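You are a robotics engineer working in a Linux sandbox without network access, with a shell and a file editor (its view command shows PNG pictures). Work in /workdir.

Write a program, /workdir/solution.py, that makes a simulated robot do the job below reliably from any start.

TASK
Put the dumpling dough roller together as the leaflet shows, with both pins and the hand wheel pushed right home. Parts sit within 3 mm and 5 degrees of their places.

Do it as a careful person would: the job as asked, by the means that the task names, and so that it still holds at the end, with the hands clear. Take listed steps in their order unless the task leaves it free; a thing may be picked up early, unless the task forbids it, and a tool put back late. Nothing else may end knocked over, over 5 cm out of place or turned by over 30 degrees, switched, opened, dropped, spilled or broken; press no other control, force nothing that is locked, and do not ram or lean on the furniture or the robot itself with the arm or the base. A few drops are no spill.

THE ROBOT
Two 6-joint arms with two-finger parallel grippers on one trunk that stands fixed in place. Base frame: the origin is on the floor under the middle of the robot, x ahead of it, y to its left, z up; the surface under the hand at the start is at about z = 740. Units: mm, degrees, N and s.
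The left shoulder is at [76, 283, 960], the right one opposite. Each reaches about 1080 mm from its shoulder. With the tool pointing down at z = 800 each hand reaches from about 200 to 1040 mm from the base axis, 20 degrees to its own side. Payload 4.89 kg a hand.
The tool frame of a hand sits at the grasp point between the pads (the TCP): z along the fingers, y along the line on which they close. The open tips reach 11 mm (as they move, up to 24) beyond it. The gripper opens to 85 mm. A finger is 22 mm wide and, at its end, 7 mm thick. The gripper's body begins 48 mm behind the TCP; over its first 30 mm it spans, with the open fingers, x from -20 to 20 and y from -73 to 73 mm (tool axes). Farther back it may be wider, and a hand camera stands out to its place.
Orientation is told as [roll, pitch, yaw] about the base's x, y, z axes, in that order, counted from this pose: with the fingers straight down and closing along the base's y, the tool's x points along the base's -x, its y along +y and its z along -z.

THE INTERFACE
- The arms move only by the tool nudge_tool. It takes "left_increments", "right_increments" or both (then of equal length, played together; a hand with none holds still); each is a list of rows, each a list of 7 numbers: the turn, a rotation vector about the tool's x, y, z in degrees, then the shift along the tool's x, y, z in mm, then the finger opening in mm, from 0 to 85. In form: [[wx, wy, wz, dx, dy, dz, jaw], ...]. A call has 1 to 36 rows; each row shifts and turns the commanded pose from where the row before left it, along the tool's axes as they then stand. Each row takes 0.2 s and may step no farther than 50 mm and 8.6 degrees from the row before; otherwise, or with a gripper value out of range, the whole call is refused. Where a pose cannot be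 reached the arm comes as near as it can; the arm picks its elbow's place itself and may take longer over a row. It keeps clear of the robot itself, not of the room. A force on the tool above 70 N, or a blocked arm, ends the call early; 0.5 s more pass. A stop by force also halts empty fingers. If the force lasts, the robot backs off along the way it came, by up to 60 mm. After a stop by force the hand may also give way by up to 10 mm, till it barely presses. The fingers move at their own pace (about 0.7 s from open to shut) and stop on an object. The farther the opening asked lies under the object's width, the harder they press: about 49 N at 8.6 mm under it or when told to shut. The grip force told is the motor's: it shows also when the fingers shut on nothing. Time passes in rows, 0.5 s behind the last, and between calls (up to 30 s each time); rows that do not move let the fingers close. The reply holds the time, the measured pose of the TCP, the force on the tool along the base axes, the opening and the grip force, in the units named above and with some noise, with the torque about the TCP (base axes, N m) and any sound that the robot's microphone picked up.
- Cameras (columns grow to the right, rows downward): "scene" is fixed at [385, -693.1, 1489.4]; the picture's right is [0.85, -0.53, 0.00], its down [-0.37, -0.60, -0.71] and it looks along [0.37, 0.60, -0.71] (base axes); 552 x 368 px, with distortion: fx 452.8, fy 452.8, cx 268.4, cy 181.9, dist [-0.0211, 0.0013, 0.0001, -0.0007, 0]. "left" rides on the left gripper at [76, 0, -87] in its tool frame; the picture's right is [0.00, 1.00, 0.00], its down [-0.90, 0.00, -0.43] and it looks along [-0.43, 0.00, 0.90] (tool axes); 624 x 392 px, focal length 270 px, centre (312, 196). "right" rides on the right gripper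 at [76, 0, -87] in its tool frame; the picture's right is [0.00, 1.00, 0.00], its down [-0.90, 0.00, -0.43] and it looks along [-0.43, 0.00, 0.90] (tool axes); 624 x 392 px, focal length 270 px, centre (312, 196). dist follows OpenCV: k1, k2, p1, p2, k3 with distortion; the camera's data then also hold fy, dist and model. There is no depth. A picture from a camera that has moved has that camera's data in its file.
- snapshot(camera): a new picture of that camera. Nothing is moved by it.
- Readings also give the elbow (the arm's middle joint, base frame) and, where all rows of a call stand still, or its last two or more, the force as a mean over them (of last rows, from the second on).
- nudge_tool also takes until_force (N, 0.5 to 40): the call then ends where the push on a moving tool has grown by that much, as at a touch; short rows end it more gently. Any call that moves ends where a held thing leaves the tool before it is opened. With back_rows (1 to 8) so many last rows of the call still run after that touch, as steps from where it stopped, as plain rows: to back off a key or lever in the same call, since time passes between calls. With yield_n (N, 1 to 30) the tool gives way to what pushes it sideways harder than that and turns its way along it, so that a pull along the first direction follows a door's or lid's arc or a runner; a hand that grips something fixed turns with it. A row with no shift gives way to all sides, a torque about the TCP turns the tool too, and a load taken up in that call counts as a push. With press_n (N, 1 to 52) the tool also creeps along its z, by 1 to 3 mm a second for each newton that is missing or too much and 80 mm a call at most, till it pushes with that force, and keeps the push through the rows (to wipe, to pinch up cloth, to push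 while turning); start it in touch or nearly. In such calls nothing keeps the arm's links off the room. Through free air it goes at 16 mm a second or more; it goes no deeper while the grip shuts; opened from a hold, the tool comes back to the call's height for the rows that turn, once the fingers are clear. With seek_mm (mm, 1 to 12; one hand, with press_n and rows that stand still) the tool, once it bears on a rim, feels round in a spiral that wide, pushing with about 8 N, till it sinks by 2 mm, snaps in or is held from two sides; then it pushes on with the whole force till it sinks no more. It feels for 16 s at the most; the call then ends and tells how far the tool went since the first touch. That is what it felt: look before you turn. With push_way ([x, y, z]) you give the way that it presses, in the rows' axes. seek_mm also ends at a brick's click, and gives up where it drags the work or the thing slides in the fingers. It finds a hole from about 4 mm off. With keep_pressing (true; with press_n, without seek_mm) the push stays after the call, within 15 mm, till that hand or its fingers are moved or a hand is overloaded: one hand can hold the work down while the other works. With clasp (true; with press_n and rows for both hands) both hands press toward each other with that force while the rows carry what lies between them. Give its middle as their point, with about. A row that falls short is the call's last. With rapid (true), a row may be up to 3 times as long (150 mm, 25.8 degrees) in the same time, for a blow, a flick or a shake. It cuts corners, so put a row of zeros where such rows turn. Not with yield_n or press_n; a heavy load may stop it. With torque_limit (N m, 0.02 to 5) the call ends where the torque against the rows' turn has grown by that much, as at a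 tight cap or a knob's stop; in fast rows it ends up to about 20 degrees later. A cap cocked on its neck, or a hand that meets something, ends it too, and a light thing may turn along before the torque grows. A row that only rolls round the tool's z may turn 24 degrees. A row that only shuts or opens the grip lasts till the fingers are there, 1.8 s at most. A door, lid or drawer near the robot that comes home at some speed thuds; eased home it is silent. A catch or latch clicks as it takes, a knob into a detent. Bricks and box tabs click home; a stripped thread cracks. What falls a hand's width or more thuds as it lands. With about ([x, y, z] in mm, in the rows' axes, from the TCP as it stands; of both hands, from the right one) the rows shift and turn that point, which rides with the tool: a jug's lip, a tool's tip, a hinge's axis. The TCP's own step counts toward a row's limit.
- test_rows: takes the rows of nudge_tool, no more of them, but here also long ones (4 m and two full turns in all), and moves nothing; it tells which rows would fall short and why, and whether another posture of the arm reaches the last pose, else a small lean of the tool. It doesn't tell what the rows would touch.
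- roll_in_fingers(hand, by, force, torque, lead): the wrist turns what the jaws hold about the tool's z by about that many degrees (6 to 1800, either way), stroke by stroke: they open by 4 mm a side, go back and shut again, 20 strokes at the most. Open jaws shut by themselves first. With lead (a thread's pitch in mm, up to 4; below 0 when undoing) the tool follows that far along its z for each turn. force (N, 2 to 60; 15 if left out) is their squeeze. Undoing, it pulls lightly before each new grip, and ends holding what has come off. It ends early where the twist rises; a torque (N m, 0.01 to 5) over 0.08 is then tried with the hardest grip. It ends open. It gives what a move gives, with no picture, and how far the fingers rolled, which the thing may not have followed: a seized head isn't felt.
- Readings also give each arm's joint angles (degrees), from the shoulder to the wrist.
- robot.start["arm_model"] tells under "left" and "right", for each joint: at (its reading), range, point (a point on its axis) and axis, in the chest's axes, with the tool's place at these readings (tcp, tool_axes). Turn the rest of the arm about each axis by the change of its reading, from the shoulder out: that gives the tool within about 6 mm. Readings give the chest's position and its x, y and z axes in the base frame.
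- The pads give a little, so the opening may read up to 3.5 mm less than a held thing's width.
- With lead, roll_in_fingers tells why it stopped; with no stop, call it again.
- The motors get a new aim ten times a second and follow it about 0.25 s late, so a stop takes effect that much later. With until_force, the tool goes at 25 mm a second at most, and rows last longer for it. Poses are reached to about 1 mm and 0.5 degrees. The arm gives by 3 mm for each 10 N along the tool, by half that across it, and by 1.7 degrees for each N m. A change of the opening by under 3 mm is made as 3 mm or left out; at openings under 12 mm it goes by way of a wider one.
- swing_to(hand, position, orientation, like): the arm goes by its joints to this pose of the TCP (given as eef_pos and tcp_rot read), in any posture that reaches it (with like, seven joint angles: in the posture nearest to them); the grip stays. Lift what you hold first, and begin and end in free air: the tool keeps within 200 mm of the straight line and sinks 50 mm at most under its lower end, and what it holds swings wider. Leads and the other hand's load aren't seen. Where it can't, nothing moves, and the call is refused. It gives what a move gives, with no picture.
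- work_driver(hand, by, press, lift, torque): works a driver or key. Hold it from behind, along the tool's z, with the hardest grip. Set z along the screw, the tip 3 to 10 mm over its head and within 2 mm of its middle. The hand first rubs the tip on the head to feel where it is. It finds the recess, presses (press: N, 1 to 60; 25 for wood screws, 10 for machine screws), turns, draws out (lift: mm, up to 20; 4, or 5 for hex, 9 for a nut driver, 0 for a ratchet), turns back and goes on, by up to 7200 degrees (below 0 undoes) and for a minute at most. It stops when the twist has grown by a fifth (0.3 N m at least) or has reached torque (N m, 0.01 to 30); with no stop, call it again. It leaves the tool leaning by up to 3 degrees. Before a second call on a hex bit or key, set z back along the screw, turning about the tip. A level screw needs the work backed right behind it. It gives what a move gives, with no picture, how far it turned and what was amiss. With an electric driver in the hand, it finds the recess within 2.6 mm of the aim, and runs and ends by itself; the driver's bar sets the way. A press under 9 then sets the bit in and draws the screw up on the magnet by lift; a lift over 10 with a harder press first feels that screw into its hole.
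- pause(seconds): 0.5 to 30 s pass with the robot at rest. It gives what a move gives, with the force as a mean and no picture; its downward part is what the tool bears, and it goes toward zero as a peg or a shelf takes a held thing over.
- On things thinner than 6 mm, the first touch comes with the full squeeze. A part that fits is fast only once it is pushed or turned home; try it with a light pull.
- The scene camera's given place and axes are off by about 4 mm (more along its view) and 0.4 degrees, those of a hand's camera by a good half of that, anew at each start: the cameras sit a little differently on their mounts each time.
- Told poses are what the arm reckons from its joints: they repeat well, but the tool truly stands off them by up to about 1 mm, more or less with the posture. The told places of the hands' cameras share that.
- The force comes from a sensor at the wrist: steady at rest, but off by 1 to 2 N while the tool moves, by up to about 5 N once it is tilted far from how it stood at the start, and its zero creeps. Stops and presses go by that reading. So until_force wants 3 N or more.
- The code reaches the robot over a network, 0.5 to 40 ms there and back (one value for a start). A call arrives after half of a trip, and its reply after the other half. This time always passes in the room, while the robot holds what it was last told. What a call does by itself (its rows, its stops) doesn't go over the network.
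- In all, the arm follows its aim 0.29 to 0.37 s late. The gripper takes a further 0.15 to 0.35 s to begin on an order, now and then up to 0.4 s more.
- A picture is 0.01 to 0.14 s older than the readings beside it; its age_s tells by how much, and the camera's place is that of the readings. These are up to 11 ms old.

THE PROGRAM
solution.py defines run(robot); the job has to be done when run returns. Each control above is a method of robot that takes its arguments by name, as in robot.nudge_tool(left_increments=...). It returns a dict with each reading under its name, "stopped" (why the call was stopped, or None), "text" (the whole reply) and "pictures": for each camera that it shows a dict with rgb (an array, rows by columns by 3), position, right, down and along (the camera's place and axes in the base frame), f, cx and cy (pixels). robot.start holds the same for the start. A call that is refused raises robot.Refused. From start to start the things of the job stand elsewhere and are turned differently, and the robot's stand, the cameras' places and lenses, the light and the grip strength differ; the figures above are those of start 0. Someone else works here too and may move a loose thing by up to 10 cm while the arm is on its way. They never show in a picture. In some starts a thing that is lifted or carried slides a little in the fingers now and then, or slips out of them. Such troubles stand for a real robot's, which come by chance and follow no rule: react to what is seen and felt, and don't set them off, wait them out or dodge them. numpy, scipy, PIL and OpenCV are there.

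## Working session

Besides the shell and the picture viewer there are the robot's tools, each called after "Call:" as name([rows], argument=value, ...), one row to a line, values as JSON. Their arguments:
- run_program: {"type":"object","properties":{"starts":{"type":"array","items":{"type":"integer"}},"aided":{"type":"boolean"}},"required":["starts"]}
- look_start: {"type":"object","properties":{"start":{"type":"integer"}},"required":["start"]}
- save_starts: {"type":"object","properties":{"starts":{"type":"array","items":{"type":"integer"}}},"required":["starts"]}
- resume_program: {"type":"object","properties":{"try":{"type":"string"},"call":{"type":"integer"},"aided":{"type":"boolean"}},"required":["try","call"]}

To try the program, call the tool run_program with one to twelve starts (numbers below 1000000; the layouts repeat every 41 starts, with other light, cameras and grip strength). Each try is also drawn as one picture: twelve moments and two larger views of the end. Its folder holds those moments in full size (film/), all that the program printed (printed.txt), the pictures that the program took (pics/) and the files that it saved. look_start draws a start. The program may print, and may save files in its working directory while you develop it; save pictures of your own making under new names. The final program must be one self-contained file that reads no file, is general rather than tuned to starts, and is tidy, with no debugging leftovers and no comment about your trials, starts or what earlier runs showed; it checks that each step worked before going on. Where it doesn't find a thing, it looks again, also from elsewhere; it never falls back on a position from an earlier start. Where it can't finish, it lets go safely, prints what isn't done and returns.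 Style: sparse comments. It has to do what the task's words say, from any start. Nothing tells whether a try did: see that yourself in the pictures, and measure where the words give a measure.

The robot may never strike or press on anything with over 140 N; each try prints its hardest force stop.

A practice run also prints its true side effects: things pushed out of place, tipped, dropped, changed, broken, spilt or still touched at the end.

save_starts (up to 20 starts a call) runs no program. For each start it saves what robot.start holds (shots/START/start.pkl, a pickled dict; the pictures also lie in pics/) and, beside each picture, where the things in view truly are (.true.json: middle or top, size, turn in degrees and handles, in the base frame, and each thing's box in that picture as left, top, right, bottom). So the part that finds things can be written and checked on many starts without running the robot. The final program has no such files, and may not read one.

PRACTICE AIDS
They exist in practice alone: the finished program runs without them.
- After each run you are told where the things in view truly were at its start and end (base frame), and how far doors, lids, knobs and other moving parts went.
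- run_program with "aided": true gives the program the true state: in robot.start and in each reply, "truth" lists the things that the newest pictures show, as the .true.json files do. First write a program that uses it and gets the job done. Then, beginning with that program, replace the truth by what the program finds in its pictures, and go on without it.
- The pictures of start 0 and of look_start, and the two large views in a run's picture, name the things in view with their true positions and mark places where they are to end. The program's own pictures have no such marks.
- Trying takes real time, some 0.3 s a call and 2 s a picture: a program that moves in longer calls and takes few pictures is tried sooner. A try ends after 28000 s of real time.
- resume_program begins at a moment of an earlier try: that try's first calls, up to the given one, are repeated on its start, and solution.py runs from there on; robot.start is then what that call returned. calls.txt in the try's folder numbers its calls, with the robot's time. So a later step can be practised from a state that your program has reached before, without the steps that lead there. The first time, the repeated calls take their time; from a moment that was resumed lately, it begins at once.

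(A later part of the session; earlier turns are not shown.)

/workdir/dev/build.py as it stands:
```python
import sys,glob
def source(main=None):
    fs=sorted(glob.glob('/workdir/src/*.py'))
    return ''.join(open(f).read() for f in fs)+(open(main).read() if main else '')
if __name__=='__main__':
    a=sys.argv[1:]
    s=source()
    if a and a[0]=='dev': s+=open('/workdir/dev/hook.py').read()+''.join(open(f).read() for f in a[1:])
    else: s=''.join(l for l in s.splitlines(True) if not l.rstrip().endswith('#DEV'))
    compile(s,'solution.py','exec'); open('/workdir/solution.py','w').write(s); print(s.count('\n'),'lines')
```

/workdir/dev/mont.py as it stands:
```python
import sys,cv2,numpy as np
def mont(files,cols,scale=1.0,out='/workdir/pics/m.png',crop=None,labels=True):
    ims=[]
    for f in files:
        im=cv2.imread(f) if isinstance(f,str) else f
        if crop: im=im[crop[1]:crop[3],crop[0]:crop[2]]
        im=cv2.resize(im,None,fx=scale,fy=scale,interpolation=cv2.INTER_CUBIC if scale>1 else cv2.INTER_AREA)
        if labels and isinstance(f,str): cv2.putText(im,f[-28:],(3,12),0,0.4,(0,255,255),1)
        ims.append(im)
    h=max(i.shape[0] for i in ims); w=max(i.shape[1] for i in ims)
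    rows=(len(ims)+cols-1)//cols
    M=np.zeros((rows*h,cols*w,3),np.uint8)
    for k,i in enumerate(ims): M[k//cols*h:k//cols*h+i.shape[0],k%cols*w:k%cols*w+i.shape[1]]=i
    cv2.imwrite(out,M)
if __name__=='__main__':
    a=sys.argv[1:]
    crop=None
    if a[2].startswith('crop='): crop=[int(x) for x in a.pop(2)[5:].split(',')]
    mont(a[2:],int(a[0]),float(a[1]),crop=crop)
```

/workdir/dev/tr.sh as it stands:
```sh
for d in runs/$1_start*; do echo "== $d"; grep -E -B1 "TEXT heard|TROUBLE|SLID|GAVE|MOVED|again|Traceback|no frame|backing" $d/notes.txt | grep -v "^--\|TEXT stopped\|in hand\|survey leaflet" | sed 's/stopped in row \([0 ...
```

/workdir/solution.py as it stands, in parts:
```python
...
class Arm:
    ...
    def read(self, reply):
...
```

Call:
run_program(starts=[57,73,49,51,54,55,60,62,65,76])

```text
start 57: the program ran to its end; ended at 674 s after 324 calls; force stops 0; side effects: none; picture: runs/034_start57/film.png
truly, at the start (base frame, mm): dough roller frame middle [797.0, -60.0, 813.0], turned -116.0 degrees; low bearing block middle [627.0, 315.0, 755.0], turned -90.0 degrees; tall bearing block middle [627.0, 240.0, 769.0], turned -90.0 degrees; drilled bearing block middle [682.0, 158.0, 762.0], turned 1.0 degrees; locking pin middle [650.0, -396.0, 767.0], turned -92.0 degrees; low bearing block middle [706.0, 348.0, 755.0], turned -60.0 degrees; tall bearing block middle [702.0, 240.0, 769.0], turned -90.0 degrees; drilled bearing block middle [856.0, 144.0, 762.0], turned -138.0 degrees; locking pin middle [648.0, -454.0, 767.0], turned -92.0 degrees; square-ended roller shaft middle [780.0, 239.0, 776.0], turned -90.0 degrees; plain roller shaft middle [899.0, 297.0, 768.0], turned 100.0 degrees; red hand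 wheel middle [830.0, -435.0, 806.0], turned -92.0 degrees; flour tray middle [640.0, -290.0, 759.0], turned -92.0 degrees; yellow guard plate middle [750.0, -294.0, 806.0], turned -92.0 degrees; green outlet plate middle [840.0, -296.0, 806.0], turned -92.0 degrees; grey parts board middle [745.0, 240.0, 758.0], turned -90.0 degrees
truly, at the end (base frame, mm): dough roller frame middle [797.0, -60.0, 813.0], turned -116.0 degrees; locking pin middle [650.0, -396.0, 767.0], turned -92.0 degrees; drilled bearing block middle [856.0, 144.0, 762.0], turned -138.0 degrees; locking pin middle [648.0, -454.0, 767.0], turned -92.0 degrees; square-ended roller shaft middle [780.0, 239.0, 776.0], turned -90.0 degrees; plain roller shaft middle [470.0, -56.0, 761.0], turned 100.0 degrees; red hand wheel middle [830.0, -435.0, 806.0], turned -92.0 degrees; flour tray middle [789.0, -59.0, 764.0], turned -117.0 degrees; yellow guard plate middle [750.0, -294.0, 806.0], turned -92.0 degrees; green outlet plate middle [840.0, -296.0, 806.0], turned -92.0 degrees
Stopped: no free way for the arm.
Not in place: flour tray, low block on the gear side, low block on the wheel side, square-ended roller, tall block on the gear side, tall block on the wheel side, plain roller, drilled block on the gear side, drilled block on the wheel side, pin on the gear side, pin on the wheel side, green plate, yellow plate, hand wheel.

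start 73: the program ran to its end; ended at 1047 s after 511 calls; force stops 0; side effects: none; picture: runs/034_start73/film.png
truly, at the start (base frame, mm): dough roller frame middle [750.0, -51.0, 813.0], turned 107.0 degrees; low bearing block middle [577.0, 315.0, 755.0], turned -90.0 degrees; tall bearing block middle [577.0, 240.0, 769.0], turned -90.0 degrees; drilled bearing block middle [577.0, 165.0, 762.0], turned -90.0 degrees; locking pin middle [598.0, -380.0, 767.0], turned -90.0 degrees; low bearing block middle [672.0, 218.0, 755.0], turned -25.0 degrees; tall bearing block middle [687.0, 387.0, 762.0], turned 60.0 degrees; drilled bearing block middle [804.0, 77.0, 755.0], turned -10.0 degrees; locking pin middle [598.0, -438.0, 767.0], turned -90.0 degrees; square-ended roller shaft middle [730.0, 239.0, 776.0], turned -90.0 degrees; plain roller shaft middle [810.0, 254.0, 776.0], turned -90.0 degrees; red hand wheel middle [780.0, -414.0, 806.0], turned -90.0 degrees; flour tray middle [472.0, -284.0, 752.0], turned -31.0 degrees; yellow guard plate middle [695.0, -275.0, 806.0], turned -90.0 degrees; green outlet plate middle [785.0, -275.0, 806.0], turned -90.0 degrees; grey parts board middle [695.0, -340.0, 763.0], turned -90.0 degrees
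truly, at the end (base frame, mm): dough roller frame middle [750.0, -51.0, 813.0], turned 107.0 degrees; low bearing block middle [734.0, 3.0, 804.0], turned -73.0 degrees; tall bearing block middle [766.0, -105.0, 834.0], turned 107.0 degrees; drilled bearing block middle [766.0, -104.0, 871.0], turned -73.0 degrees; low bearing block middle [766.0, -105.0, 804.0], turned 107.0 degrees; tall bearing block middle [733.0, 3.0, 834.0], turned 107.0 degrees; locking pin middle [775.0, -101.0, 874.0], turned 107.0 degrees; square-ended roller shaft middle [748.0, -44.0, 812.0], turned 107.0 degrees; plain roller shaft middle [752.0, -56.0, 856.0], turned 107.0 degrees; red hand wheel middle [721.0, 49.0, 811.0], turned 107.0 degrees; flour tray middle [750.0, -51.0, 760.0], turned -73.0 degrees; yellow guard plate middle [779.0, -42.0, 849.0], turned 107.0 degrees; green outlet plate middle [722.0, -59.0, 849.0], turned 107.0 degrees; grey parts board middle [695.0, -340.0, 763.0], turned -90.0 degrees
The dough roller is assembled.

start 49: the program ran to its end; ended at 818 s after 366 calls; force stops 0; side effects: none; picture: runs/034_start49/film.png
truly, at the start (base frame, mm): dough roller frame middle [688.0, -85.0, 813.0], turned -48.0 degrees; low bearing block middle [527.0, 315.0, 755.0], turned -90.0 degrees; tall bearing block middle [527.0, 240.0, 769.0], turned -90.0 degrees; drilled bearing block middle [527.0, 165.0, 762.0], turned -90.0 degrees; locking pin middle [440.0, -394.0, 751.0], turned 93.0 degrees; low bearing block middle [736.0, 374.0, 753.0], turned 49.0 degrees; tall bearing block middle [620.0, 198.0, 769.0], turned 78.0 degrees; drilled bearing block middle [753.0, 61.0, 755.0], turned -48.0 degrees; locking pin middle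 [548.0, -438.0, 767.0], turned -90.0 degrees; square-ended roller shaft middle [680.0, 239.0, 776.0], turned -90.0 degrees; plain roller shaft middle [760.0, 254.0, 776.0], turned -90.0 degrees; red hand wheel middle [730.0, -414.0, 806.0], turned -90.0 degrees; flour tray middle [578.0, -307.0, 759.0], turned 81.0 degrees; yellow guard plate middle [645.0, -275.0, 806.0], turned -90.0 degrees; green outlet plate middle [735.0, -275.0, 806.0], turned -90.0 degrees; grey parts board middle [645.0, 240.0, 758.0], turned -90.0 degrees
truly, at the end (base frame, mm): dough roller frame middle [688.0, -85.0, 813.0], turned -48.0 degrees; tall bearing block middle [726.0, -127.0, 834.0], turned 132.0 degrees; drilled bearing block middle [726.0, -127.0, 871.0], turned 132.0 degrees; locking pin middle [719.0, -133.0, 874.0], turned -48.0 degrees; tall bearing block middle [651.0, -44.0, 834.0], turned 132.0 degrees; drilled bearing block middle [651.0, -44.0, 871.0], turned -48.0 degrees; locking pin middle [643.0, -50.0, 874.0], turned -48.0 degrees; square-ended roller shaft middle [694.0, -91.0, 812.0], turned -48.0 degrees; plain roller shaft middle [685.0, -82.0, 856.0], turned -48.0 degrees; red hand wheel middle [758.0, -163.0, 811.0], turned -48.0 degrees; flour tray middle [688.0, -86.0, 760.0], turned 132.0 degrees; yellow guard plate middle [666.0, -106.0, 849.0], turned -48.0 degrees; green outlet plate middle [711.0, -66.0, 849.0], turned 132.0 degrees; grey parts board middle [645.0, -340.0, 763.0], turned -90.0 degrees
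The dough roller is assembled.

start 51: the program ran to its end; ended at 1399 s after 646 calls; force stops 0; side effects: none; picture: runs/034_start51/film.png
truly, at the start (base frame, mm): dough roller frame middle [763.0, -146.0, 813.0], turned 14.0 degrees; low bearing block middle [577.0, 265.0, 755.0], turned -90.0 degrees; tall bearing block middle [640.0, 203.0, 769.0], turned 170.0 degrees; drilled bearing block middle [577.0, 115.0, 762.0], turned -90.0 degrees; locking pin middle [504.0, -399.0, 749.0], turned -10.0 degrees; low bearing block middle [652.0, 265.0, 755.0], turned -90.0 degrees; tall bearing block middle [681.0, 339.0, 762.0], turned -176.0 degrees; drilled bearing block middle [817.0, 45.0, 755.0], turned -105.0 degrees; locking pin middle [562.0, -436.0, 760.0], turned 6.0 degrees; square-ended roller shaft middle [730.0, 189.0, 776.0], turned -90.0 degrees; plain roller shaft middle [847.0, 244.0, 768.0], turned 90.0 degrees; red hand wheel middle [780.0, -464.0, 806.0], turned -90.0 degrees; flour tray middle [634.0, -321.0, 759.0], turned 177.0 degrees; yellow guard plate middle [695.0, -325.0, 806.0], turned -90.0 degrees; green outlet plate middle [785.0, -325.0, 806.0], turned -90.0 degrees; grey parts board middle [695.0, -390.0, 763.0], turned -90.0 degrees
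truly, at the end (base frame, mm): dough roller frame middle [751.0, -137.0, 813.0], turned 73.0 degrees; tall bearing block middle [734.0, -191.0, 834.0], turned -107.0 degrees; drilled bearing block middle [734.0, -190.0, 871.0], turned -107.0 degrees; locking pin middle [743.0, -193.0, 874.0], turned 73.0 degrees; low bearing block middle [767.0, -83.0, 804.0], turned -107.0 degrees; tall bearing block middle [767.0, -83.0, 834.0], turned -107.0 degrees; drilled bearing block middle [767.0, -83.0, 871.0], turned -107.0 degrees; locking pin middle [776.0, -87.0, 874.0], turned 73.0 degrees; square-ended roller shaft middle [752.0, -130.0, 812.0], turned 73.0 degrees; plain roller shaft middle [749.0, -143.0, 856.0], turned 73.0 degrees; red hand wheel middle [780.0, -38.0, 811.0], turned 73.0 degrees; flour tray middle [751.0, -137.0, 760.0], turned -107.0 degrees; yellow guard plate middle [780.0, -146.0, 849.0], turned -107.0 degrees; green outlet plate middle [722.0, -128.0, 849.0], turned 73.0 degrees; grey parts board middle [695.0, -390.0, 763.0], turned -90.0 degrees
The dough roller is assembled.

start 54: the program ran to its end; ended at 1208 s after 611 calls; force stops 0; side effects: none; picture: runs/034_start54/film.png
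truly, at the start (base frame, mm): dough roller frame middle [896.0, -83.0, 813.0], turned 116.0 degrees; low bearing block middle [733.0, 308.0, 755.0], turned -90.0 degrees; tall bearing block middle [733.0, 233.0, 769.0], turned -90.0 degrees; drilled bearing block middle [685.0, 157.0, 760.0], turned -61.0 degrees; locking pin middle [749.0, -380.0, 767.0], turned -90.0 degrees; low bearing block middle [804.0, 283.0, 755.0], turned -178.0 degrees; tall bearing block middle [860.0, 194.0, 769.0], turned -3.0 degrees; drilled bearing block middle [895.0, 93.0, 759.0], turned -159.0 degrees; locking pin middle [749.0, -438.0, 767.0], turned -90.0 degrees; square-ended roller shaft middle [938.0, 465.0, 761.0], turned -4.0 degrees; plain roller shaft middle [966.0, 217.0, 768.0], turned -174.0 degrees; red hand wheel middle [986.0, -407.0, 806.0], turned 67.0 degrees; flour tray middle [678.0, -288.0, 758.0], turned 14.0 degrees; yellow guard plate middle [845.0, -275.0, 806.0], turned -90.0 degrees; green outlet plate middle [935.0, -275.0, 806.0], turned -90.0 degrees; grey parts board middle [845.0, -340.0, 763.0], turned -90.0 degrees
truly, at the end (base frame, mm): dough roller frame middle [809.0, -30.0, 813.0], turned 144.0 degrees; tall bearing block middle [855.0, -62.0, 834.0], turned -36.0 degrees; drilled bearing block middle [854.0, -62.0, 871.0], turned 144.0 degrees; locking pin middle [861.0, -54.0, 874.0], turned 144.0 degrees; low bearing block middle [763.0, 3.0, 804.0], turned 144.0 degrees; tall bearing block middle [764.0, 3.0, 834.0], turned 144.0 degrees; drilled bearing block middle [764.0, 3.0, 871.0], turned 145.0 degrees; locking pin middle [769.0, 11.0, 874.0], turned 144.0 degrees; square-ended roller shaft middle [802.0, -25.0, 812.0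], turned 145.0 degrees; plain roller shaft middle [815.0, -34.0, 856.0], turned 144.0 degrees; red hand wheel middle [724.0, 31.0, 811.0], turned 145.0 degrees; flour tray middle [809.0, -29.0, 760.0], turned -36.0 degrees; yellow guard plate middle [827.0, -6.0, 849.0], turned -36.0 degrees; green outlet plate middle [792.0, -53.0, 849.0], turned -36.0 degrees
The dough roller is assembled.

start 55: the program ran to its end; ended at 746 s after 358 calls; force stops 0; side effects: none; picture: runs/034_start55/film.png
truly, at the start (base frame, mm): dough roller frame middle [799.0, -16.0, 813.0], turned -93.0 degrees; low bearing block middle [677.0, 365.0, 755.0], turned -90.0 degrees; tall bearing block middle [677.0, 290.0, 769.0], turned -90.0 degrees; drilled bearing block middle [677.0, 215.0, 762.0], turned -90.0 degrees; locking pin middle [693.0, -354.0, 767.0], turned -90.0 degrees; low bearing block middle [859.0, 426.0, 753.0], turned 142.0 degrees; tall bearing block middle [770.0, 453.0, 753.0], turned -64.0 degrees; drilled bearing block middle [926.0, 35.0, 755.0], turned -134.0 degrees; locking pin middle [693.0, -412.0, 767.0], turned -90.0 degrees; square-ended roller shaft middle [830.0, 289.0, 776.0], turned -90.0 degrees; plain roller shaft middle [910.0, 304.0, 776.0], turned -90.0 degrees; red hand wheel middle [874.0, -389.0, 806.0], turned -90.0 degrees; flour tray middle [591.0, -269.0, 756.0], turned 164.0 degrees; yellow guard plate middle [790.0, -250.0, 806.0], turned -90.0 degrees; green outlet plate middle [880.0, -250.0, 806.0], turned -90.0 degrees; grey parts board middle [795.0, 290.0, 758.0], turned -90.0 degrees
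truly, at the end (base frame, mm): dough roller frame middle [799.0, -16.0, 813.0], turned -93.0 degrees; tall bearing block middle [802.0, 39.0, 834.0], turned -93.0 degrees; locking pin middle [793.0, 39.0, 874.0], turned -93.0 degrees; low bearing block middle [797.0, -73.0, 804.0], turned 87.0 degrees; tall bearing block middle [797.0, -72.0, 834.0], turned 87.0 degrees; drilled bearing block middle [796.0, -72.0, 871.0], turned -93.0 degrees; locking pin middle [787.0, -71.0, 874.0], turned -93.0 degrees; square-ended roller shaft middle [799.0, -25.0, 812.0], turned -93.0 degrees; plain roller shaft middle [800.0, -11.0, 856.0], turned -93.0 degrees; red hand wheel middle [793.0, -121.0, 811.0], turned -93.0 degrees; flour tray middle [799.0, -16.0, 760.0], turned 87.0 degrees; yellow guard plate middle [769.0, -15.0, 849.0], turned -93.0 degrees; green outlet plate middle [829.0, -18.0, 849.0], turned -93.0 degrees
The dough roller is assembled.

start 60: the program ran to its end; ended at 849 s after 406 calls; force stops 0; side effects: none; picture: runs/034_start60/film.png
truly, at the start (base frame, mm): dough roller frame middle [763.0, 13.0, 813.0], turned -77.0 degrees; low bearing block middle [627.0, 415.0, 755.0], turned -90.0 degrees; tall bearing block middle [627.0, 340.0, 769.0], turned -90.0 degrees; drilled bearing block middle [627.0, 265.0, 762.0], turned -90.0 degrees; locking pin middle [648.0, -280.0, 767.0], turned -90.0 degrees; low bearing block middle [699.0, 280.0, 755.0], turned 123.0 degrees; tall bearing block middle [702.0, 340.0, 769.0], turned -90.0 degrees; drilled bearing block middle [846.0, 250.0, 762.0], turned -173.0 degrees; locking pin middle [620.0, -418.0, 749.0], turned 92.0 degrees; square-ended roller shaft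 middle [780.0, 339.0, 776.0], turned -90.0 degrees; plain roller shaft middle [906.0, 368.0, 767.0], turned -5.0 degrees; red hand wheel middle [852.0, -319.0, 806.0], turned 7.0 degrees; flour tray middle [635.0, -175.0, 759.0], turned -90.0 degrees; yellow guard plate middle [745.0, -175.0, 806.0], turned -90.0 degrees; green outlet plate middle [835.0, -175.0, 806.0], turned -90.0 degrees; grey parts board middle [745.0, -240.0, 763.0], turned -90.0 degrees
truly, at the end (base frame, mm): dough roller frame middle [763.0, 13.0, 813.0], turned -77.0 degrees; low bearing block middle [776.0, -42.0, 804.0], turned -77.0 degrees; tall bearing block middle [751.0, 67.0, 834.0], turned -77.0 degrees; drilled bearing block middle [751.0, 67.0, 871.0], turned -77.0 degrees; locking pin middle [741.0, 64.0, 874.0], turned -77.0 degrees; tall bearing block middle [776.0, -42.0, 834.0], turned -77.0 degrees; drilled bearing block middle [776.0, -42.0, 871.0], turned 103.0 degrees; locking pin middle [766.0, -45.0, 874.0], turned 17.0 degrees; square-ended roller shaft middle [765.0, 5.0, 812.0], turned -77.0 degrees; plain roller shaft middle [762.0, 19.0, 856.0], turned -77.0 degrees; red hand wheel middle [786.0, -89.0, 811.0], turned -77.0 degrees; flour tray middle [764.0, 12.0, 760.0], turned 103.0 degrees; yellow guard plate middle [734.0, 5.0, 849.0], turned -77.0 degrees; green outlet plate middle [792.0, 19.0, 849.0], turned -77.0 degrees
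The dough roller is assembled.

start 62: the program ran to its end; ended at 2034 s after 983 calls; force stops 0; side effects: none; picture: runs/034_start62/film.png
truly, at the start (base frame, mm): dough roller frame middle [807.0, -32.0, 813.0], turned 33.0 degrees; low bearing block middle [627.0, 315.0, 755.0], turned -90.0 degrees; tall bearing block middle [627.0, 240.0, 769.0], turned -90.0 degrees; drilled bearing block middle [627.0, 165.0, 762.0], turned -90.0 degrees; locking pin middle [649.0, -380.0, 767.0], turned -90.0 degrees; low bearing block middle [748.0, 390.0, 748.0], turned -93.0 degrees; tall bearing block middle [720.0, 253.0, 769.0], turned 66.0 degrees; drilled bearing block middle [818.0, 86.0, 753.0], turned -91.0 degrees; locking pin middle [649.0, -438.0, 767.0], turned -90.0 degrees; square-ended roller shaft middle [780.0, 239.0, 776.0], turned -90.0 degrees; plain roller shaft middle [893.0, 288.0, 768.0], turned -149.0 degrees; red hand wheel middle [912.0, -362.0, 799.0], turned 152.0 degrees; flour tray middle [655.0, -309.0, 759.0], turned -17.0 degrees; yellow guard plate middle [745.0, -275.0, 806.0], turned -90.0 degrees; green outlet plate middle [835.0, -275.0, 806.0], turned -90.0 degrees; grey parts board middle [745.0, 241.0, 758.0], turned -90.0 degrees
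truly, at the end (base frame, mm): dough roller frame middle [783.0, -42.0, 813.0], turned 43.0 degrees; low bearing block middle [742.0, -80.0, 804.0], turned -137.0 degrees; tall bearing block middle [741.0, -80.0, 834.0], turned -138.0 degrees; drilled bearing block middle [741.0, -79.0, 871.0], turned -137.0 degrees; locking pin middle [748.0, -86.0, 874.0], turned 42.0 degrees; drilled bearing block middle [824.0, -3.0, 871.0], turned -138.0 degrees; locking pin middle [830.0, -11.0, 875.0], turned 30.0 degrees; square-ended roller shaft middle [789.0, -36.0, 812.0], turned 43.0 degrees; plain roller shaft middle [779.0, -46.0, 856.0], turned 43.0 degrees; red hand wheel middle [995.0, -371.0, 771.0], turned -178.0 degrees; flour tray middle [783.0, -43.0, 760.0], turned -137.0 degrees; yellow guard plate middle [803.0, -64.0, 849.0], turned -137.0 degrees; green outlet plate middle [763.0, -19.0, 849.0], turned -137.0 degrees
Stopped: no grip serves for the hand wheel.
Not in place: hand wheel.

start 65: the program ran to its end; ended at 1178 s after 627 calls; force stops 0; side effects: none; picture: runs/034_start65/film.png
truly, at the start (base frame, mm): dough roller frame middle [671.0, 68.0, 813.0], turned 10.0 degrees; low bearing block middle [527.0, 465.0, 755.0], turned -90.0 degrees; tall bearing block middle [527.0, 390.0, 769.0], turned -90.0 degrees; drilled bearing block middle [527.0, 315.0, 762.0], turned -90.0 degrees; locking pin middle [415.0, -211.0, 749.0], turned 46.0 degrees; low bearing block middle [709.0, 523.0, 753.0], turned 170.0 degrees; tall bearing block middle [595.0, 535.0, 766.0], turned 24.0 degrees; drilled bearing block middle [753.0, 202.0, 755.0], turned -107.0 degrees; locking pin middle [548.0, -288.0, 767.0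], turned -90.0 degrees; square-ended roller shaft middle [680.0, 389.0, 776.0], turned -90.0 degrees; plain roller shaft middle [760.0, 404.0, 776.0], turned -90.0 degrees; red hand wheel middle [730.0, -264.0, 806.0], turned -90.0 degrees; flour tray middle [533.0, -139.0, 759.0], turned -87.0 degrees; yellow guard plate middle [645.0, -125.0, 806.0], turned -90.0 degrees; green outlet plate middle [735.0, -125.0, 806.0], turned -90.0 degrees; grey parts board middle [645.0, 390.0, 758.0], turned -90.0 degrees
truly, at the end (base frame, mm): dough roller frame middle [679.0, 59.0, 813.0], turned 55.0 degrees; drilled bearing block middle [647.0, 13.0, 871.0], turned -124.0 degrees; locking pin middle [719.0, 99.0, 874.0], turned 55.0 degrees; low bearing block middle [711.0, 105.0, 804.0], turned -124.0 degrees; tall bearing block middle [711.0, 105.0, 834.0], turned -125.0 degrees; drilled bearing block middle [710.0, 105.0, 871.0], turned -125.0 degrees; locking pin middle [655.0, 8.0, 874.0], turned 55.0 degrees; square-ended roller shaft middle [684.0, 66.0, 812.0], turned 55.0 degrees; plain roller shaft middle [675.0, 54.0, 856.0], turned 55.0 degrees; red hand wheel middle [739.0, 145.0, 811.0], turned 55.0 degrees; flour tray middle [679.0, 59.0, 760.0], turned 55.0 degrees; yellow guard plate middle [704.0, 41.0, 849.0], turned -125.0 degrees; green outlet plate middle [654.0, 77.0, 849.0], turned -125.0 degrees; grey parts board middle [645.0, 390.0, 758.0], turned -90.0 degrees
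The dough roller is assembled.

start 76: the program ran to its end; ended at 902 s after 447 calls; force stops 0; side effects: none; picture: runs/034_start76/film.png
truly, at the start (base frame, mm): dough roller frame middle [854.0, -175.0, 813.0], turned -95.0 degrees; low bearing block middle [727.0, 215.0, 755.0], turned -90.0 degrees; tall bearing block middle [727.0, 140.0, 769.0], turned -90.0 degrees; drilled bearing block middle [727.0, 65.0, 762.0], turned -90.0 degrees; locking pin middle [731.0, -498.0, 767.0], turned -89.0 degrees; low bearing block middle [806.0, 287.0, 748.0], turned -59.0 degrees; tall bearing block middle [900.0, 303.0, 753.0], turned -130.0 degrees; drilled bearing block middle [833.0, -3.0, 758.0], turned 70.0 degrees; locking pin middle [731.0, -556.0, 767.0], turned -89.0 degrees; square-ended roller shaft middle [880.0, 139.0, 776.0], turned -90.0 degrees; plain roller shaft middle [1010.0, 158.0, 767.0], turned -131.0 degrees; red hand wheel middle [913.0, -529.0, 806.0], turned -89.0 degrees; flour tray middle [715.0, -393.0, 759.0], turned -89.0 degrees; yellow guard plate middle [825.0, -391.0, 806.0], turned -89.0 degrees; green outlet plate middle [915.0, -390.0, 806.0], turned -89.0 degrees; grey parts board middle [826.0, -456.0, 763.0], turned -89.0 degrees
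truly, at the end (base frame, mm): dough roller frame middle [854.0, -175.0, 813.0], turned -95.0 degrees; tall bearing block middle [859.0, -119.0, 834.0], turned 85.0 degrees; locking pin middle [849.0, -118.0, 874.0], turned -95.0 degrees; low bearing block middle [849.0, -230.0, 804.0], turned -95.0 degrees; tall bearing block middle [849.0, -231.0, 834.0], turned 85.0 degrees; drilled bearing block middle [849.0, -230.0, 871.0], turned -95.0 degrees; locking pin middle [839.0, -230.0, 874.0], turned -95.0 degrees; square-ended roller shaft middle [853.0, -182.0, 812.0], turned -95.0 degrees; plain roller shaft middle [854.0, -169.0, 856.0], turned -95.0 degrees; red hand wheel middle [844.0, -278.0, 811.0], turned -95.0 degrees; flour tray middle [854.0, -175.0, 760.0], turned -95.0 degrees; yellow guard plate middle [823.0, -172.0, 849.0], turned 85.0 degrees; green outlet plate middle [884.0, -178.0, 849.0], turned 85.0 degrees
The dough roller is assembled.
```

```bash
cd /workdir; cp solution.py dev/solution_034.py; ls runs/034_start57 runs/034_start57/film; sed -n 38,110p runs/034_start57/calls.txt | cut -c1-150
```

```text
runs/034_start57:
calls.txt
film
film.png
pics
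printed.txt
solution.py

runs/034_start57/film:
00_0s.png
01_28s.png
02_58s.png
03_113s.png
04_146s.png
05_189s.png
06_224s.png
07_281s.png
08_360s.png
09_454s.png
10_562s.png
11_674s.png
38 65.8 s snapshot
39 95.9 s test_rows
40 99.9 s nudge_tool
41 100.1 s test_rows
42 106.3 s nudge_tool
43 107.5 s nudge_tool
44 107.6 s snapshot
45 108.7 s nudge_tool
46 111.0 s nudge_tool
47 112.6 s nudge_tool
48 114.3 s nudge_tool
49 114.6 s test_rows
50 122.4 s nudge_tool
51 125.4 s nudge_tool
52 127.9 s nudge_tool
53 129.5 s nudge_tool
54 131.1 s nudge_tool
55 131.4 s test_rows
56 138.5 s nudge_tool
57 138.7 s test_rows
58 144.7 s nudge_tool
59 145.9 s nudge_tool
60 145.9 s snapshot
61 146.2 s test_rows
62 152.1 s nudge_tool
63 152.2 s test_rows
64 155.2 s nudge_tool
65 155.2 s snapshot
66 158.9 s nudge_tool
67 159.0 s snapshot
68 162.7 s nudge_tool
69 162.7 s snapshot
70 166.6 s nudge_tool
71 166.6 s snapshot
72 169.5 s nudge_tool
73 169.5 s snapshot
74 173.6 s nudge_tool
75 173.6 s snapshot
76 177.1 s nudge_tool
77 177.1 s snapshot
78 181.2 s nudge_tool
79 181.2 s snapshot
80 181.4 s test_rows
81 185.4 s nudge_tool
82 185.5 s test_rows
83 188.6 s nudge_tool
84 188.6 s snapshot
85 192.3 s nudge_tool
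86 192.3 s snapshot
87 196.0 s nudge_tool
88 196.0 s snapshot
89 199.9 s nudge_tool
90 199.9 s snapshot
91 203.0 s nudge_tool
92 203.1 s snapshot
93 207.1 s nudge_tool
94 207.2 s snapshot
95 210.7 s nudge_tool
96 210.7 s snapshot
97 214.8 s nudge_tool
98 214.8 s snapshot
99 224.1 s test_rows
100 229.1 s nudge_tool
101 230.6 s nudge_tool
102 230.6 s snapshot
103 231.7 s nudge_tool
104 234.1 s nudge_tool
105 235.5 s nudge_tool
106 237.1 s nudge_tool
107 237.5 s test_rows
108 245.4 s nudge_tool
109 250.8 s nudge_tool
110 250.8 s snapshot
```

View /workdir/runs/034_start57/film.png

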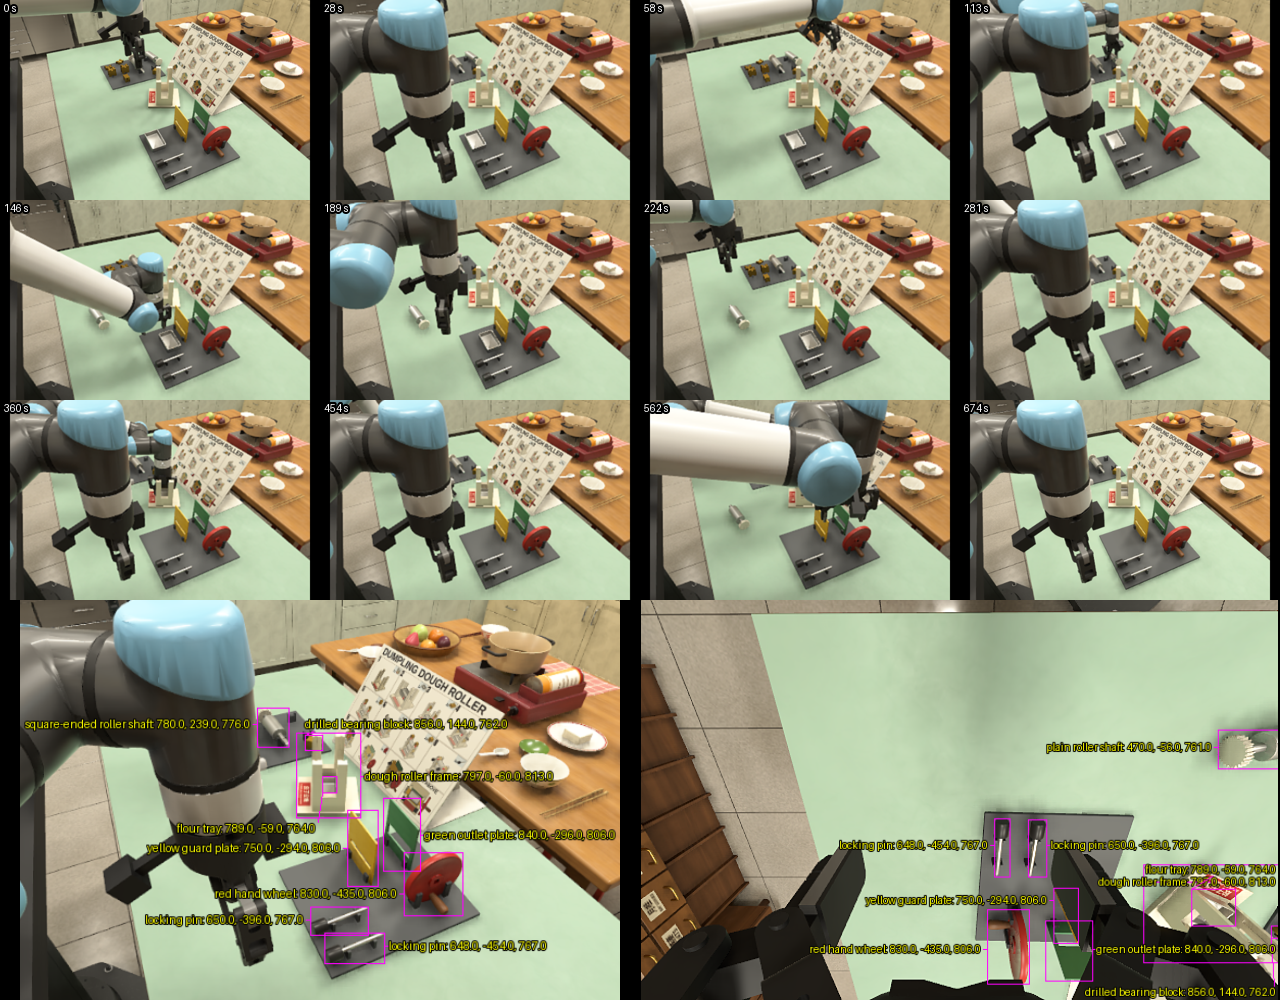

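View /workdir/runs/034_start62/film.png

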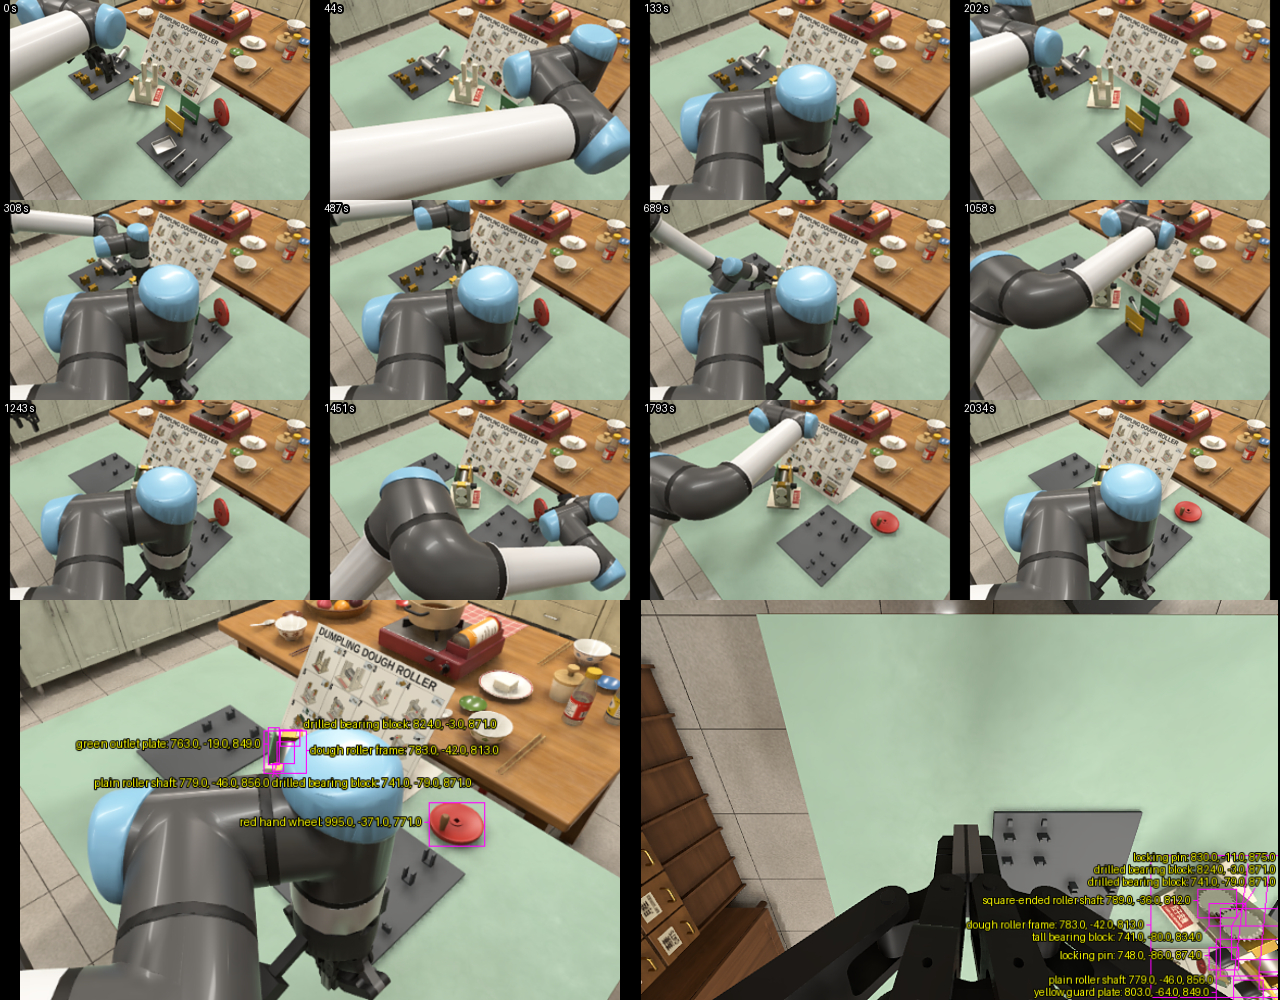

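```bash
cd /workdir; sed -n 108,330p runs/034_start57/calls.txt | awk '{printf "%s:%s%s ", $1, int($2), substr($4,1,1)}'; echo; ls runs/034_start57/pics | grep png | sed -n 36,140p | tr '\n' ' '
```

```text
108:245n 109:250n 110:250s 111:252n 112:253n 113:255n 114:257n 115:257s 116:257t 117:265n 118:265t 119:272n 120:274n 121:274s 122:275n 123:277n 124:279n 125:280n 126:281t 127:289n 128:291n 129:291s 130:293n 131:299n 132:300n 133:302n 134:303n 135:306n 136:307n 137:309n 138:311n 139:313n 140:314n 141:316n 142:317n 143:320n 144:321n 145:323n 146:325n 147:326n 148:328n 149:330n 150:331n 151:333n 152:334n 153:337n 154:338n 155:340n 156:341n 157:344n 158:345n 159:347n 160:348n 161:350n 162:359n 163:361n 164:363n 165:363s 166:363t 167:370n 168:370t 169:373n 170:373s 171:376n 172:376s 173:381n 174:381s 175:384n 176:384s 177:387n 178:387s 179:391n 180:391s 181:395n 182:395s 183:399n 184:399s 185:399t 186:403n 187:403t 188:406n 189:406s 190:410n 191:410s 192:414n 193:414s 194:417n 195:417s 196:420n 197:420s 198:424n 199:424s 200:428n 201:428s 202:432n 203:432s 204:436t 205:439n 206:441n 207:441t 208:448n 209:450n 210:454n 211:456n 212:456t 213:462n 214:462t 215:464n 216:464s 217:468n 218:468s 219:472n 220:472s 221:476n 222:476s 223:479n 224:479s 225:483n 226:483s 227:487n 228:487s 229:491n 230:491s 231:491t 232:495n 233:495t 234:498n 235:498s 236:501n 237:501s 238:505n 239:505s 240:509n 241:509s 242:512n 243:512s 244:516n 245:516s 246:520n 247:520s 248:524n 249:524s 250:533t 251:537n 252:537t 253:544n 254:546n 255:546s 256:547n 257:549n 258:551n 259:552n 260:553t 261:556n 262:556s 263:556t 264:561n 265:561s 266:561t 267:566n 268:566s 269:566t 270:570n 271:570s 272:571t 273:577n 274:578s 275:578t 276:583n 277:583s 278:583t 279:587n 280:588t 281:590n 282:590s 283:591t 284:595n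 285:595s 286:596t 287:600n 288:600s 289:600t 290:605n 291:605s 292:605t 293:612n 294:612s 295:612t 296:617n 297:617s 298:618t 299:622n 300:622t 301:625n 302:625s 303:625t 304:630n 305:630s 306:630t 307:635n 308:635s 309:635t 310:639n 311:639s 312:640t 313:646n 314:646s 315:647t 316:652n 317:652s 318:652t 319:656n 320:663n 321:665n 322:666n 323:667t 324:674n 
118_right.png 120_right.png 125_right.png 135_right.png 140_right.png 147_left.png 156_left.png 196_left.png 201_left.png 203_left.png 206_left.png 208_left.png 210_left.png 212_left.png 214_left.png 216_left.png 222_right.png 224_right.png 226_right.png 228_right.png 230_right.png 232_right.png 235_right.png 237_right.png 251_left.png 253_left.png 255_left.png 257_left.png 260_left.png 262_left.png 264_left.png 266_left.png 271_right.png 273_right.png 276_right.png 278_right.png 280_right.png 282_right.png 284_right.png 286_right.png 293_left.png 300_right.png 303_right.png 307_right.png 310_right.png 313_right.png 316_right.png 321_right.png 325_right.png 328_right.png 331_right.png 334_right.png 337_right.png 342_right.png 346_right.png 349_right.png 352_right.png 355_right.png 358_right.png 
```

```bash
cd /workdir; python3 dev/build.py dev
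```

```text
2167 lines
```

Call:
run_program(starts=[57,62])

```text
start 57: the simulator could not run this start; take another

start 62: the simulator could not run this start; take another
```

```bash
cd /workdir; df -h /workdir /tmp | cat; du -sh runs pics shots 2>/dev/null; free -m; ps aux --sort=-%cpu | head -5 | cut -c1-160; ls -d runs/035* 2>/dev/null; ls runs/035*/ 2>/dev/null | head -20; python3 -c "import ast;ast.parse(open('solution.py').read());print('parses')"
```

```text
Filesystem      Size  Used Avail Use% Mounted on
/dev/vda        252G  4.8G   77G   6% /
/dev/vda        252G  4.8G   77G   6% /
3.2G	runs
7.9M	pics
131M	shots
               total        used        free      shared  buff/cache   available
Mem:            3984         327        3715          13         132        3657
Swap:              0           0           0
USER       PID %CPU %MEM    VSZ   RSS TTY      STAT START   TIME COMMAND
root         1  0.3  0.3  67020 14860 ?        S<Ll Dec30   5:56 /process_api --firecracker-init --addr 0.0.0.0:2024 --max-ws-buffer-size 32768 --block-local-co
root     12824  0.0  0.0      0     0 ?        I    14:30   0:00 [kdamond.0]
root     11552  0.0  0.0      0     0 ?        I    09:45   0:03 [kworker/0:2-cgroup_pidlist_destroy]
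parses
```

Call:
run_program(starts=[98,103])

```text
start 98: the program ran to its end; ended at 1190 s after 566 calls; force stops 0; side effects: none; picture: runs/036_start98/film.png
truly, at the start (base frame, mm): dough roller frame middle [797.0, -60.0, 813.0], turned -116.0 degrees; low bearing block middle [627.0, 315.0, 755.0], turned -90.0 degrees; tall bearing block middle [627.0, 240.0, 769.0], turned -90.0 degrees; drilled bearing block middle [682.0, 158.0, 762.0], turned 1.0 degrees; locking pin middle [650.0, -396.0, 767.0], turned -92.0 degrees; low bearing block middle [706.0, 348.0, 755.0], turned -60.0 degrees; tall bearing block middle [702.0, 240.0, 769.0], turned -90.0 degrees; drilled bearing block middle [856.0, 144.0, 762.0], turned -138.0 degrees; locking pin middle [648.0, -454.0, 767.0], turned -92.0 degrees; square-ended roller shaft middle [780.0, 239.0, 776.0], turned -90.0 degrees; plain roller shaft middle [899.0, 297.0, 768.0], turned 100.0 degrees; red hand wheel middle [830.0, -435.0, 806.0], turned -92.0 degrees; flour tray middle [640.0, -290.0, 759.0], turned -92.0 degrees; yellow guard plate middle [750.0, -294.0, 806.0], turned -92.0 degrees; green outlet plate middle [840.0, -296.0, 806.0], turned -92.0 degrees; grey parts board middle [748.0, -359.0, 763.0], turned -92.0 degrees
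truly, at the end (base frame, mm): dough roller frame middle [797.0, -60.0, 813.0], turned -116.0 degrees; low bearing block middle [773.0, -110.0, 804.0], turned -116.0 degrees; tall bearing block middle [822.0, -9.0, 834.0], turned -116.0 degrees; drilled bearing block middle [821.0, -9.0, 871.0], turned 64.0 degrees; locking pin middle [813.0, -4.0, 874.0], turned -116.0 degrees; tall bearing block middle [772.0, -110.0, 834.0], turned -116.0 degrees; drilled bearing block middle [773.0, -110.0, 871.0], turned -116.0 degrees; locking pin middle [764.0, -106.0, 874.0], turned -116.0 degrees; square-ended roller shaft middle [794.0, -66.0, 812.0], turned -116.0 degrees; plain roller shaft middle [800.0, -54.0, 856.0], turned -116.0 degrees; red hand wheel middle [752.0, -152.0, 811.0], turned -116.0 degrees; flour tray middle [798.0, -60.0, 760.0], turned -116.0 degrees; yellow guard plate middle [770.0, -47.0, 849.0], turned 64.0 degrees; green outlet plate middle [823.0, -73.0, 849.0], turned -116.0 degrees
The dough roller is assembled.

start 103: the program ran to its end; ended at 1033 s after 502 calls; force stops 0; side effects: none; picture: runs/036_start103/film.png
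truly, at the start (base frame, mm): dough roller frame middle [807.0, -32.0, 813.0], turned 33.0 degrees; low bearing block middle [627.0, 315.0, 755.0], turned -90.0 degrees; tall bearing block middle [627.0, 240.0, 769.0], turned -90.0 degrees; drilled bearing block middle [627.0, 165.0, 762.0], turned -90.0 degrees; locking pin middle [648.0, -380.0, 767.0], turned -90.0 degrees; low bearing block middle [748.0, 390.0, 748.0], turned -93.0 degrees; tall bearing block middle [720.0, 253.0, 769.0], turned 66.0 degrees; drilled bearing block middle [818.0, 85.0, 753.0], turned -91.0 degrees; locking pin middle [648.0, -438.0, 767.0], turned -90.0 degrees; square-ended roller shaft middle [780.0, 239.0, 776.0], turned -90.0 degrees; plain roller shaft middle [893.0, 287.0, 768.0], turned -149.0 degrees; red hand wheel middle [912.0, -363.0, 799.0], turned 152.0 degrees; flour tray middle [655.0, -309.0, 759.0], turned -17.0 degrees; yellow guard plate middle [745.0, -275.0, 806.0], turned -90.0 degrees; green outlet plate middle [835.0, -275.0, 806.0], turned -90.0 degrees; grey parts board middle [745.0, 240.0, 758.0], turned -90.0 degrees
truly, at the end (base frame, mm): dough roller frame middle [766.0, -52.0, 813.0], turned 42.0 degrees; tall bearing block middle [725.0, -90.0, 834.0], turned -137.0 degrees; drilled bearing block middle [725.0, -91.0, 871.0], turned -138.0 degrees; locking pin middle [814.0, -22.0, 874.0], turned 42.0 degrees; low bearing block middle [808.0, -14.0, 804.0], turned 42.0 degrees; tall bearing block middle [808.0, -15.0, 834.0], turned -137.0 degrees; drilled bearing block middle [807.0, -15.0, 871.0], turned -137.0 degrees; locking pin middle [732.0, -97.0, 874.0], turned 43.0 degrees; square-ended roller shaft middle [772.0, -47.0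, 812.0], turned 43.0 degrees; plain roller shaft middle [762.0, -56.0, 856.0], turned 42.0 degrees; red hand wheel middle [843.0, 18.0, 811.0], turned 43.0 degrees; yellow guard plate middle [787.0, -75.0, 849.0], turned -138.0 degrees; green outlet plate middle [746.0, -31.0, 849.0], turned -138.0 degrees
The dough roller is assembled.
```

```bash
cd /workdir; sh dev/tr.sh 036 | cut -c1-200; grep -n "awkward\|options\|dragged\|  frame\|hand wheel" runs/036_start103/notes.txt | cut -c1-220; ls runs/034_start57/pics | grep png | head -36 | tr '\n' ' '; cat runs/034_start57/pics/147_left.json | head -c 700; cd runs/034_start57/pics; python3 /workdir/dev/mont.py 3 1 120_right.png 125_right.png 140_right.png 147_left.png 156_left.png 196_left.png 293_left.png 300_right.png 303_right.png
```

```text
== runs/036_start103
p18 t137   dragged [-5.3 -10.8 -17.5 1.2 0.3 5.8] [-0.5 0.2 -0.2] r11: LEFT
p34 t214   again frame 0.77 0.20 5.47 3.15
p87 t815  hand wheel 1.35 r38 r41 right short 4
p87 t815 TROUBLE no free way for the arm
p97 t864  hand wheel 7.04 r38 r41 right short 4
p97 t872 TROUBLE no free way for the arm
== runs/036_start98
p21 t193   pick 0.77 0.72 [0.6 -0.9 -0.5 -0.9 0.5 0.2]
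p21 t199 TROUBLE the part could not be lifted
p37 t270   again plain 0.69 0.65 3.70 4.11
p57 t547   SLID [1.3 0.0 7.2 0.0 2.8 0.1]
p60 t586   pick -0.02 0.69 [0.2 1.2 -0.1 0.0 0.1 0.6]
p60 t586 TROUBLE the plain part is not where it was
p76 t653   again plain 0.69 0.08 12.39 16.73
p77 t679 travel stopped r5: LEFT [485.7 -1.2 917.1 -88.3 147.2 -20.6] [0.2 -0.7 -0.6]
p77 t679 TROUBLE the arm was stopped on its way
2:c38 p16 t67 awkward [0.6 1.6 0.7 0.0 0.2 0.0 0.1 22.3]
3:c38 p16 t67   options 4.27 [727.7 -52.4 77.8] 6.48 [727.7 -52.4 107.8] 6.66 [667.7 -12.4 92.8] 7.59 [727.7 -32.4 137.8]
4:c44 p17 t109   frame 0.84 [-0.9 1.6 0.3 -0.3 -0.1 -0.2]
5:c49 p17 t120   dragged [-4.5 -1.0 -5.4 0.2 -0.3 0.8] [7.5 6.3 -17.0] False
6:c53 p18 t126   frame 0.51 [-7.1 -1.7 3.2 -0.6 1.7 5.0]
7:c58 p18 t137   dragged [-5.3 -10.8 -17.5 1.2 0.3 5.8] [-0.5 0.2 -0.2] stopped in row 11 (left hand): the held thing left the tool; the commanded pose is now the measured one
10:c99 p34 t214 awkward [0.6 1.5 0.7 0.0 0.2 0.0 0.0 2.9]
150:c382 p86 t795 hand wheel 2.91 r39 r41 right short 4 at [930.3 -373.0 800.3] G [1.5 42.9 51.2 104.1 104.1 -37.9]
153:c391 p87 t815  hand wheel 1.35 r38 r41 right short 4
159:c421 p97 t864  hand wheel 7.04 r38 r41 right short 4
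165:c453 p107 t922  hand wheel 7.46 r38 r41 l11 l2 right short None
169:c464 p109 t949 hand wheel 1.36 l11 l2 left short 8 at [449.0 51.7 800.1] G [1.5 0.0 59.8 127.3 127.3 0.0]
172:c474 p110 t969  hand wheel 1.00 l11 l2 left short 8
000_left.png 000_right.png 000_scene.png 006_left.png 008_left.png 011_left.png 013_left.png 016_left.png 018_left.png 021_left.png 023_left.png 029_right.png 032_right.png 034_right.png 037_right.png 039_right.png 042_right.png 044_right.png 047_right.png 055_left.png 076_right.png 082_left.png 084_left.png 086_left.png 089_left.png 091_left.png 093_left.png 096_left.png 098_left.png 104_right.png 106_right.png 108_right.png 111_right.png 113_right.png 115_right.png 118_right.png {"position": [516.7, 74.0, 896.8], "right": [-0.8669, -0.4981, 0.0193], "down": [-0.4371, 0.7783, 0.4509], "along": [-0.2395, 0.3825, -0.8924], "f": 270.5, "cx": 312.0, "cy": 196.0, "age_s": 0.049}
```

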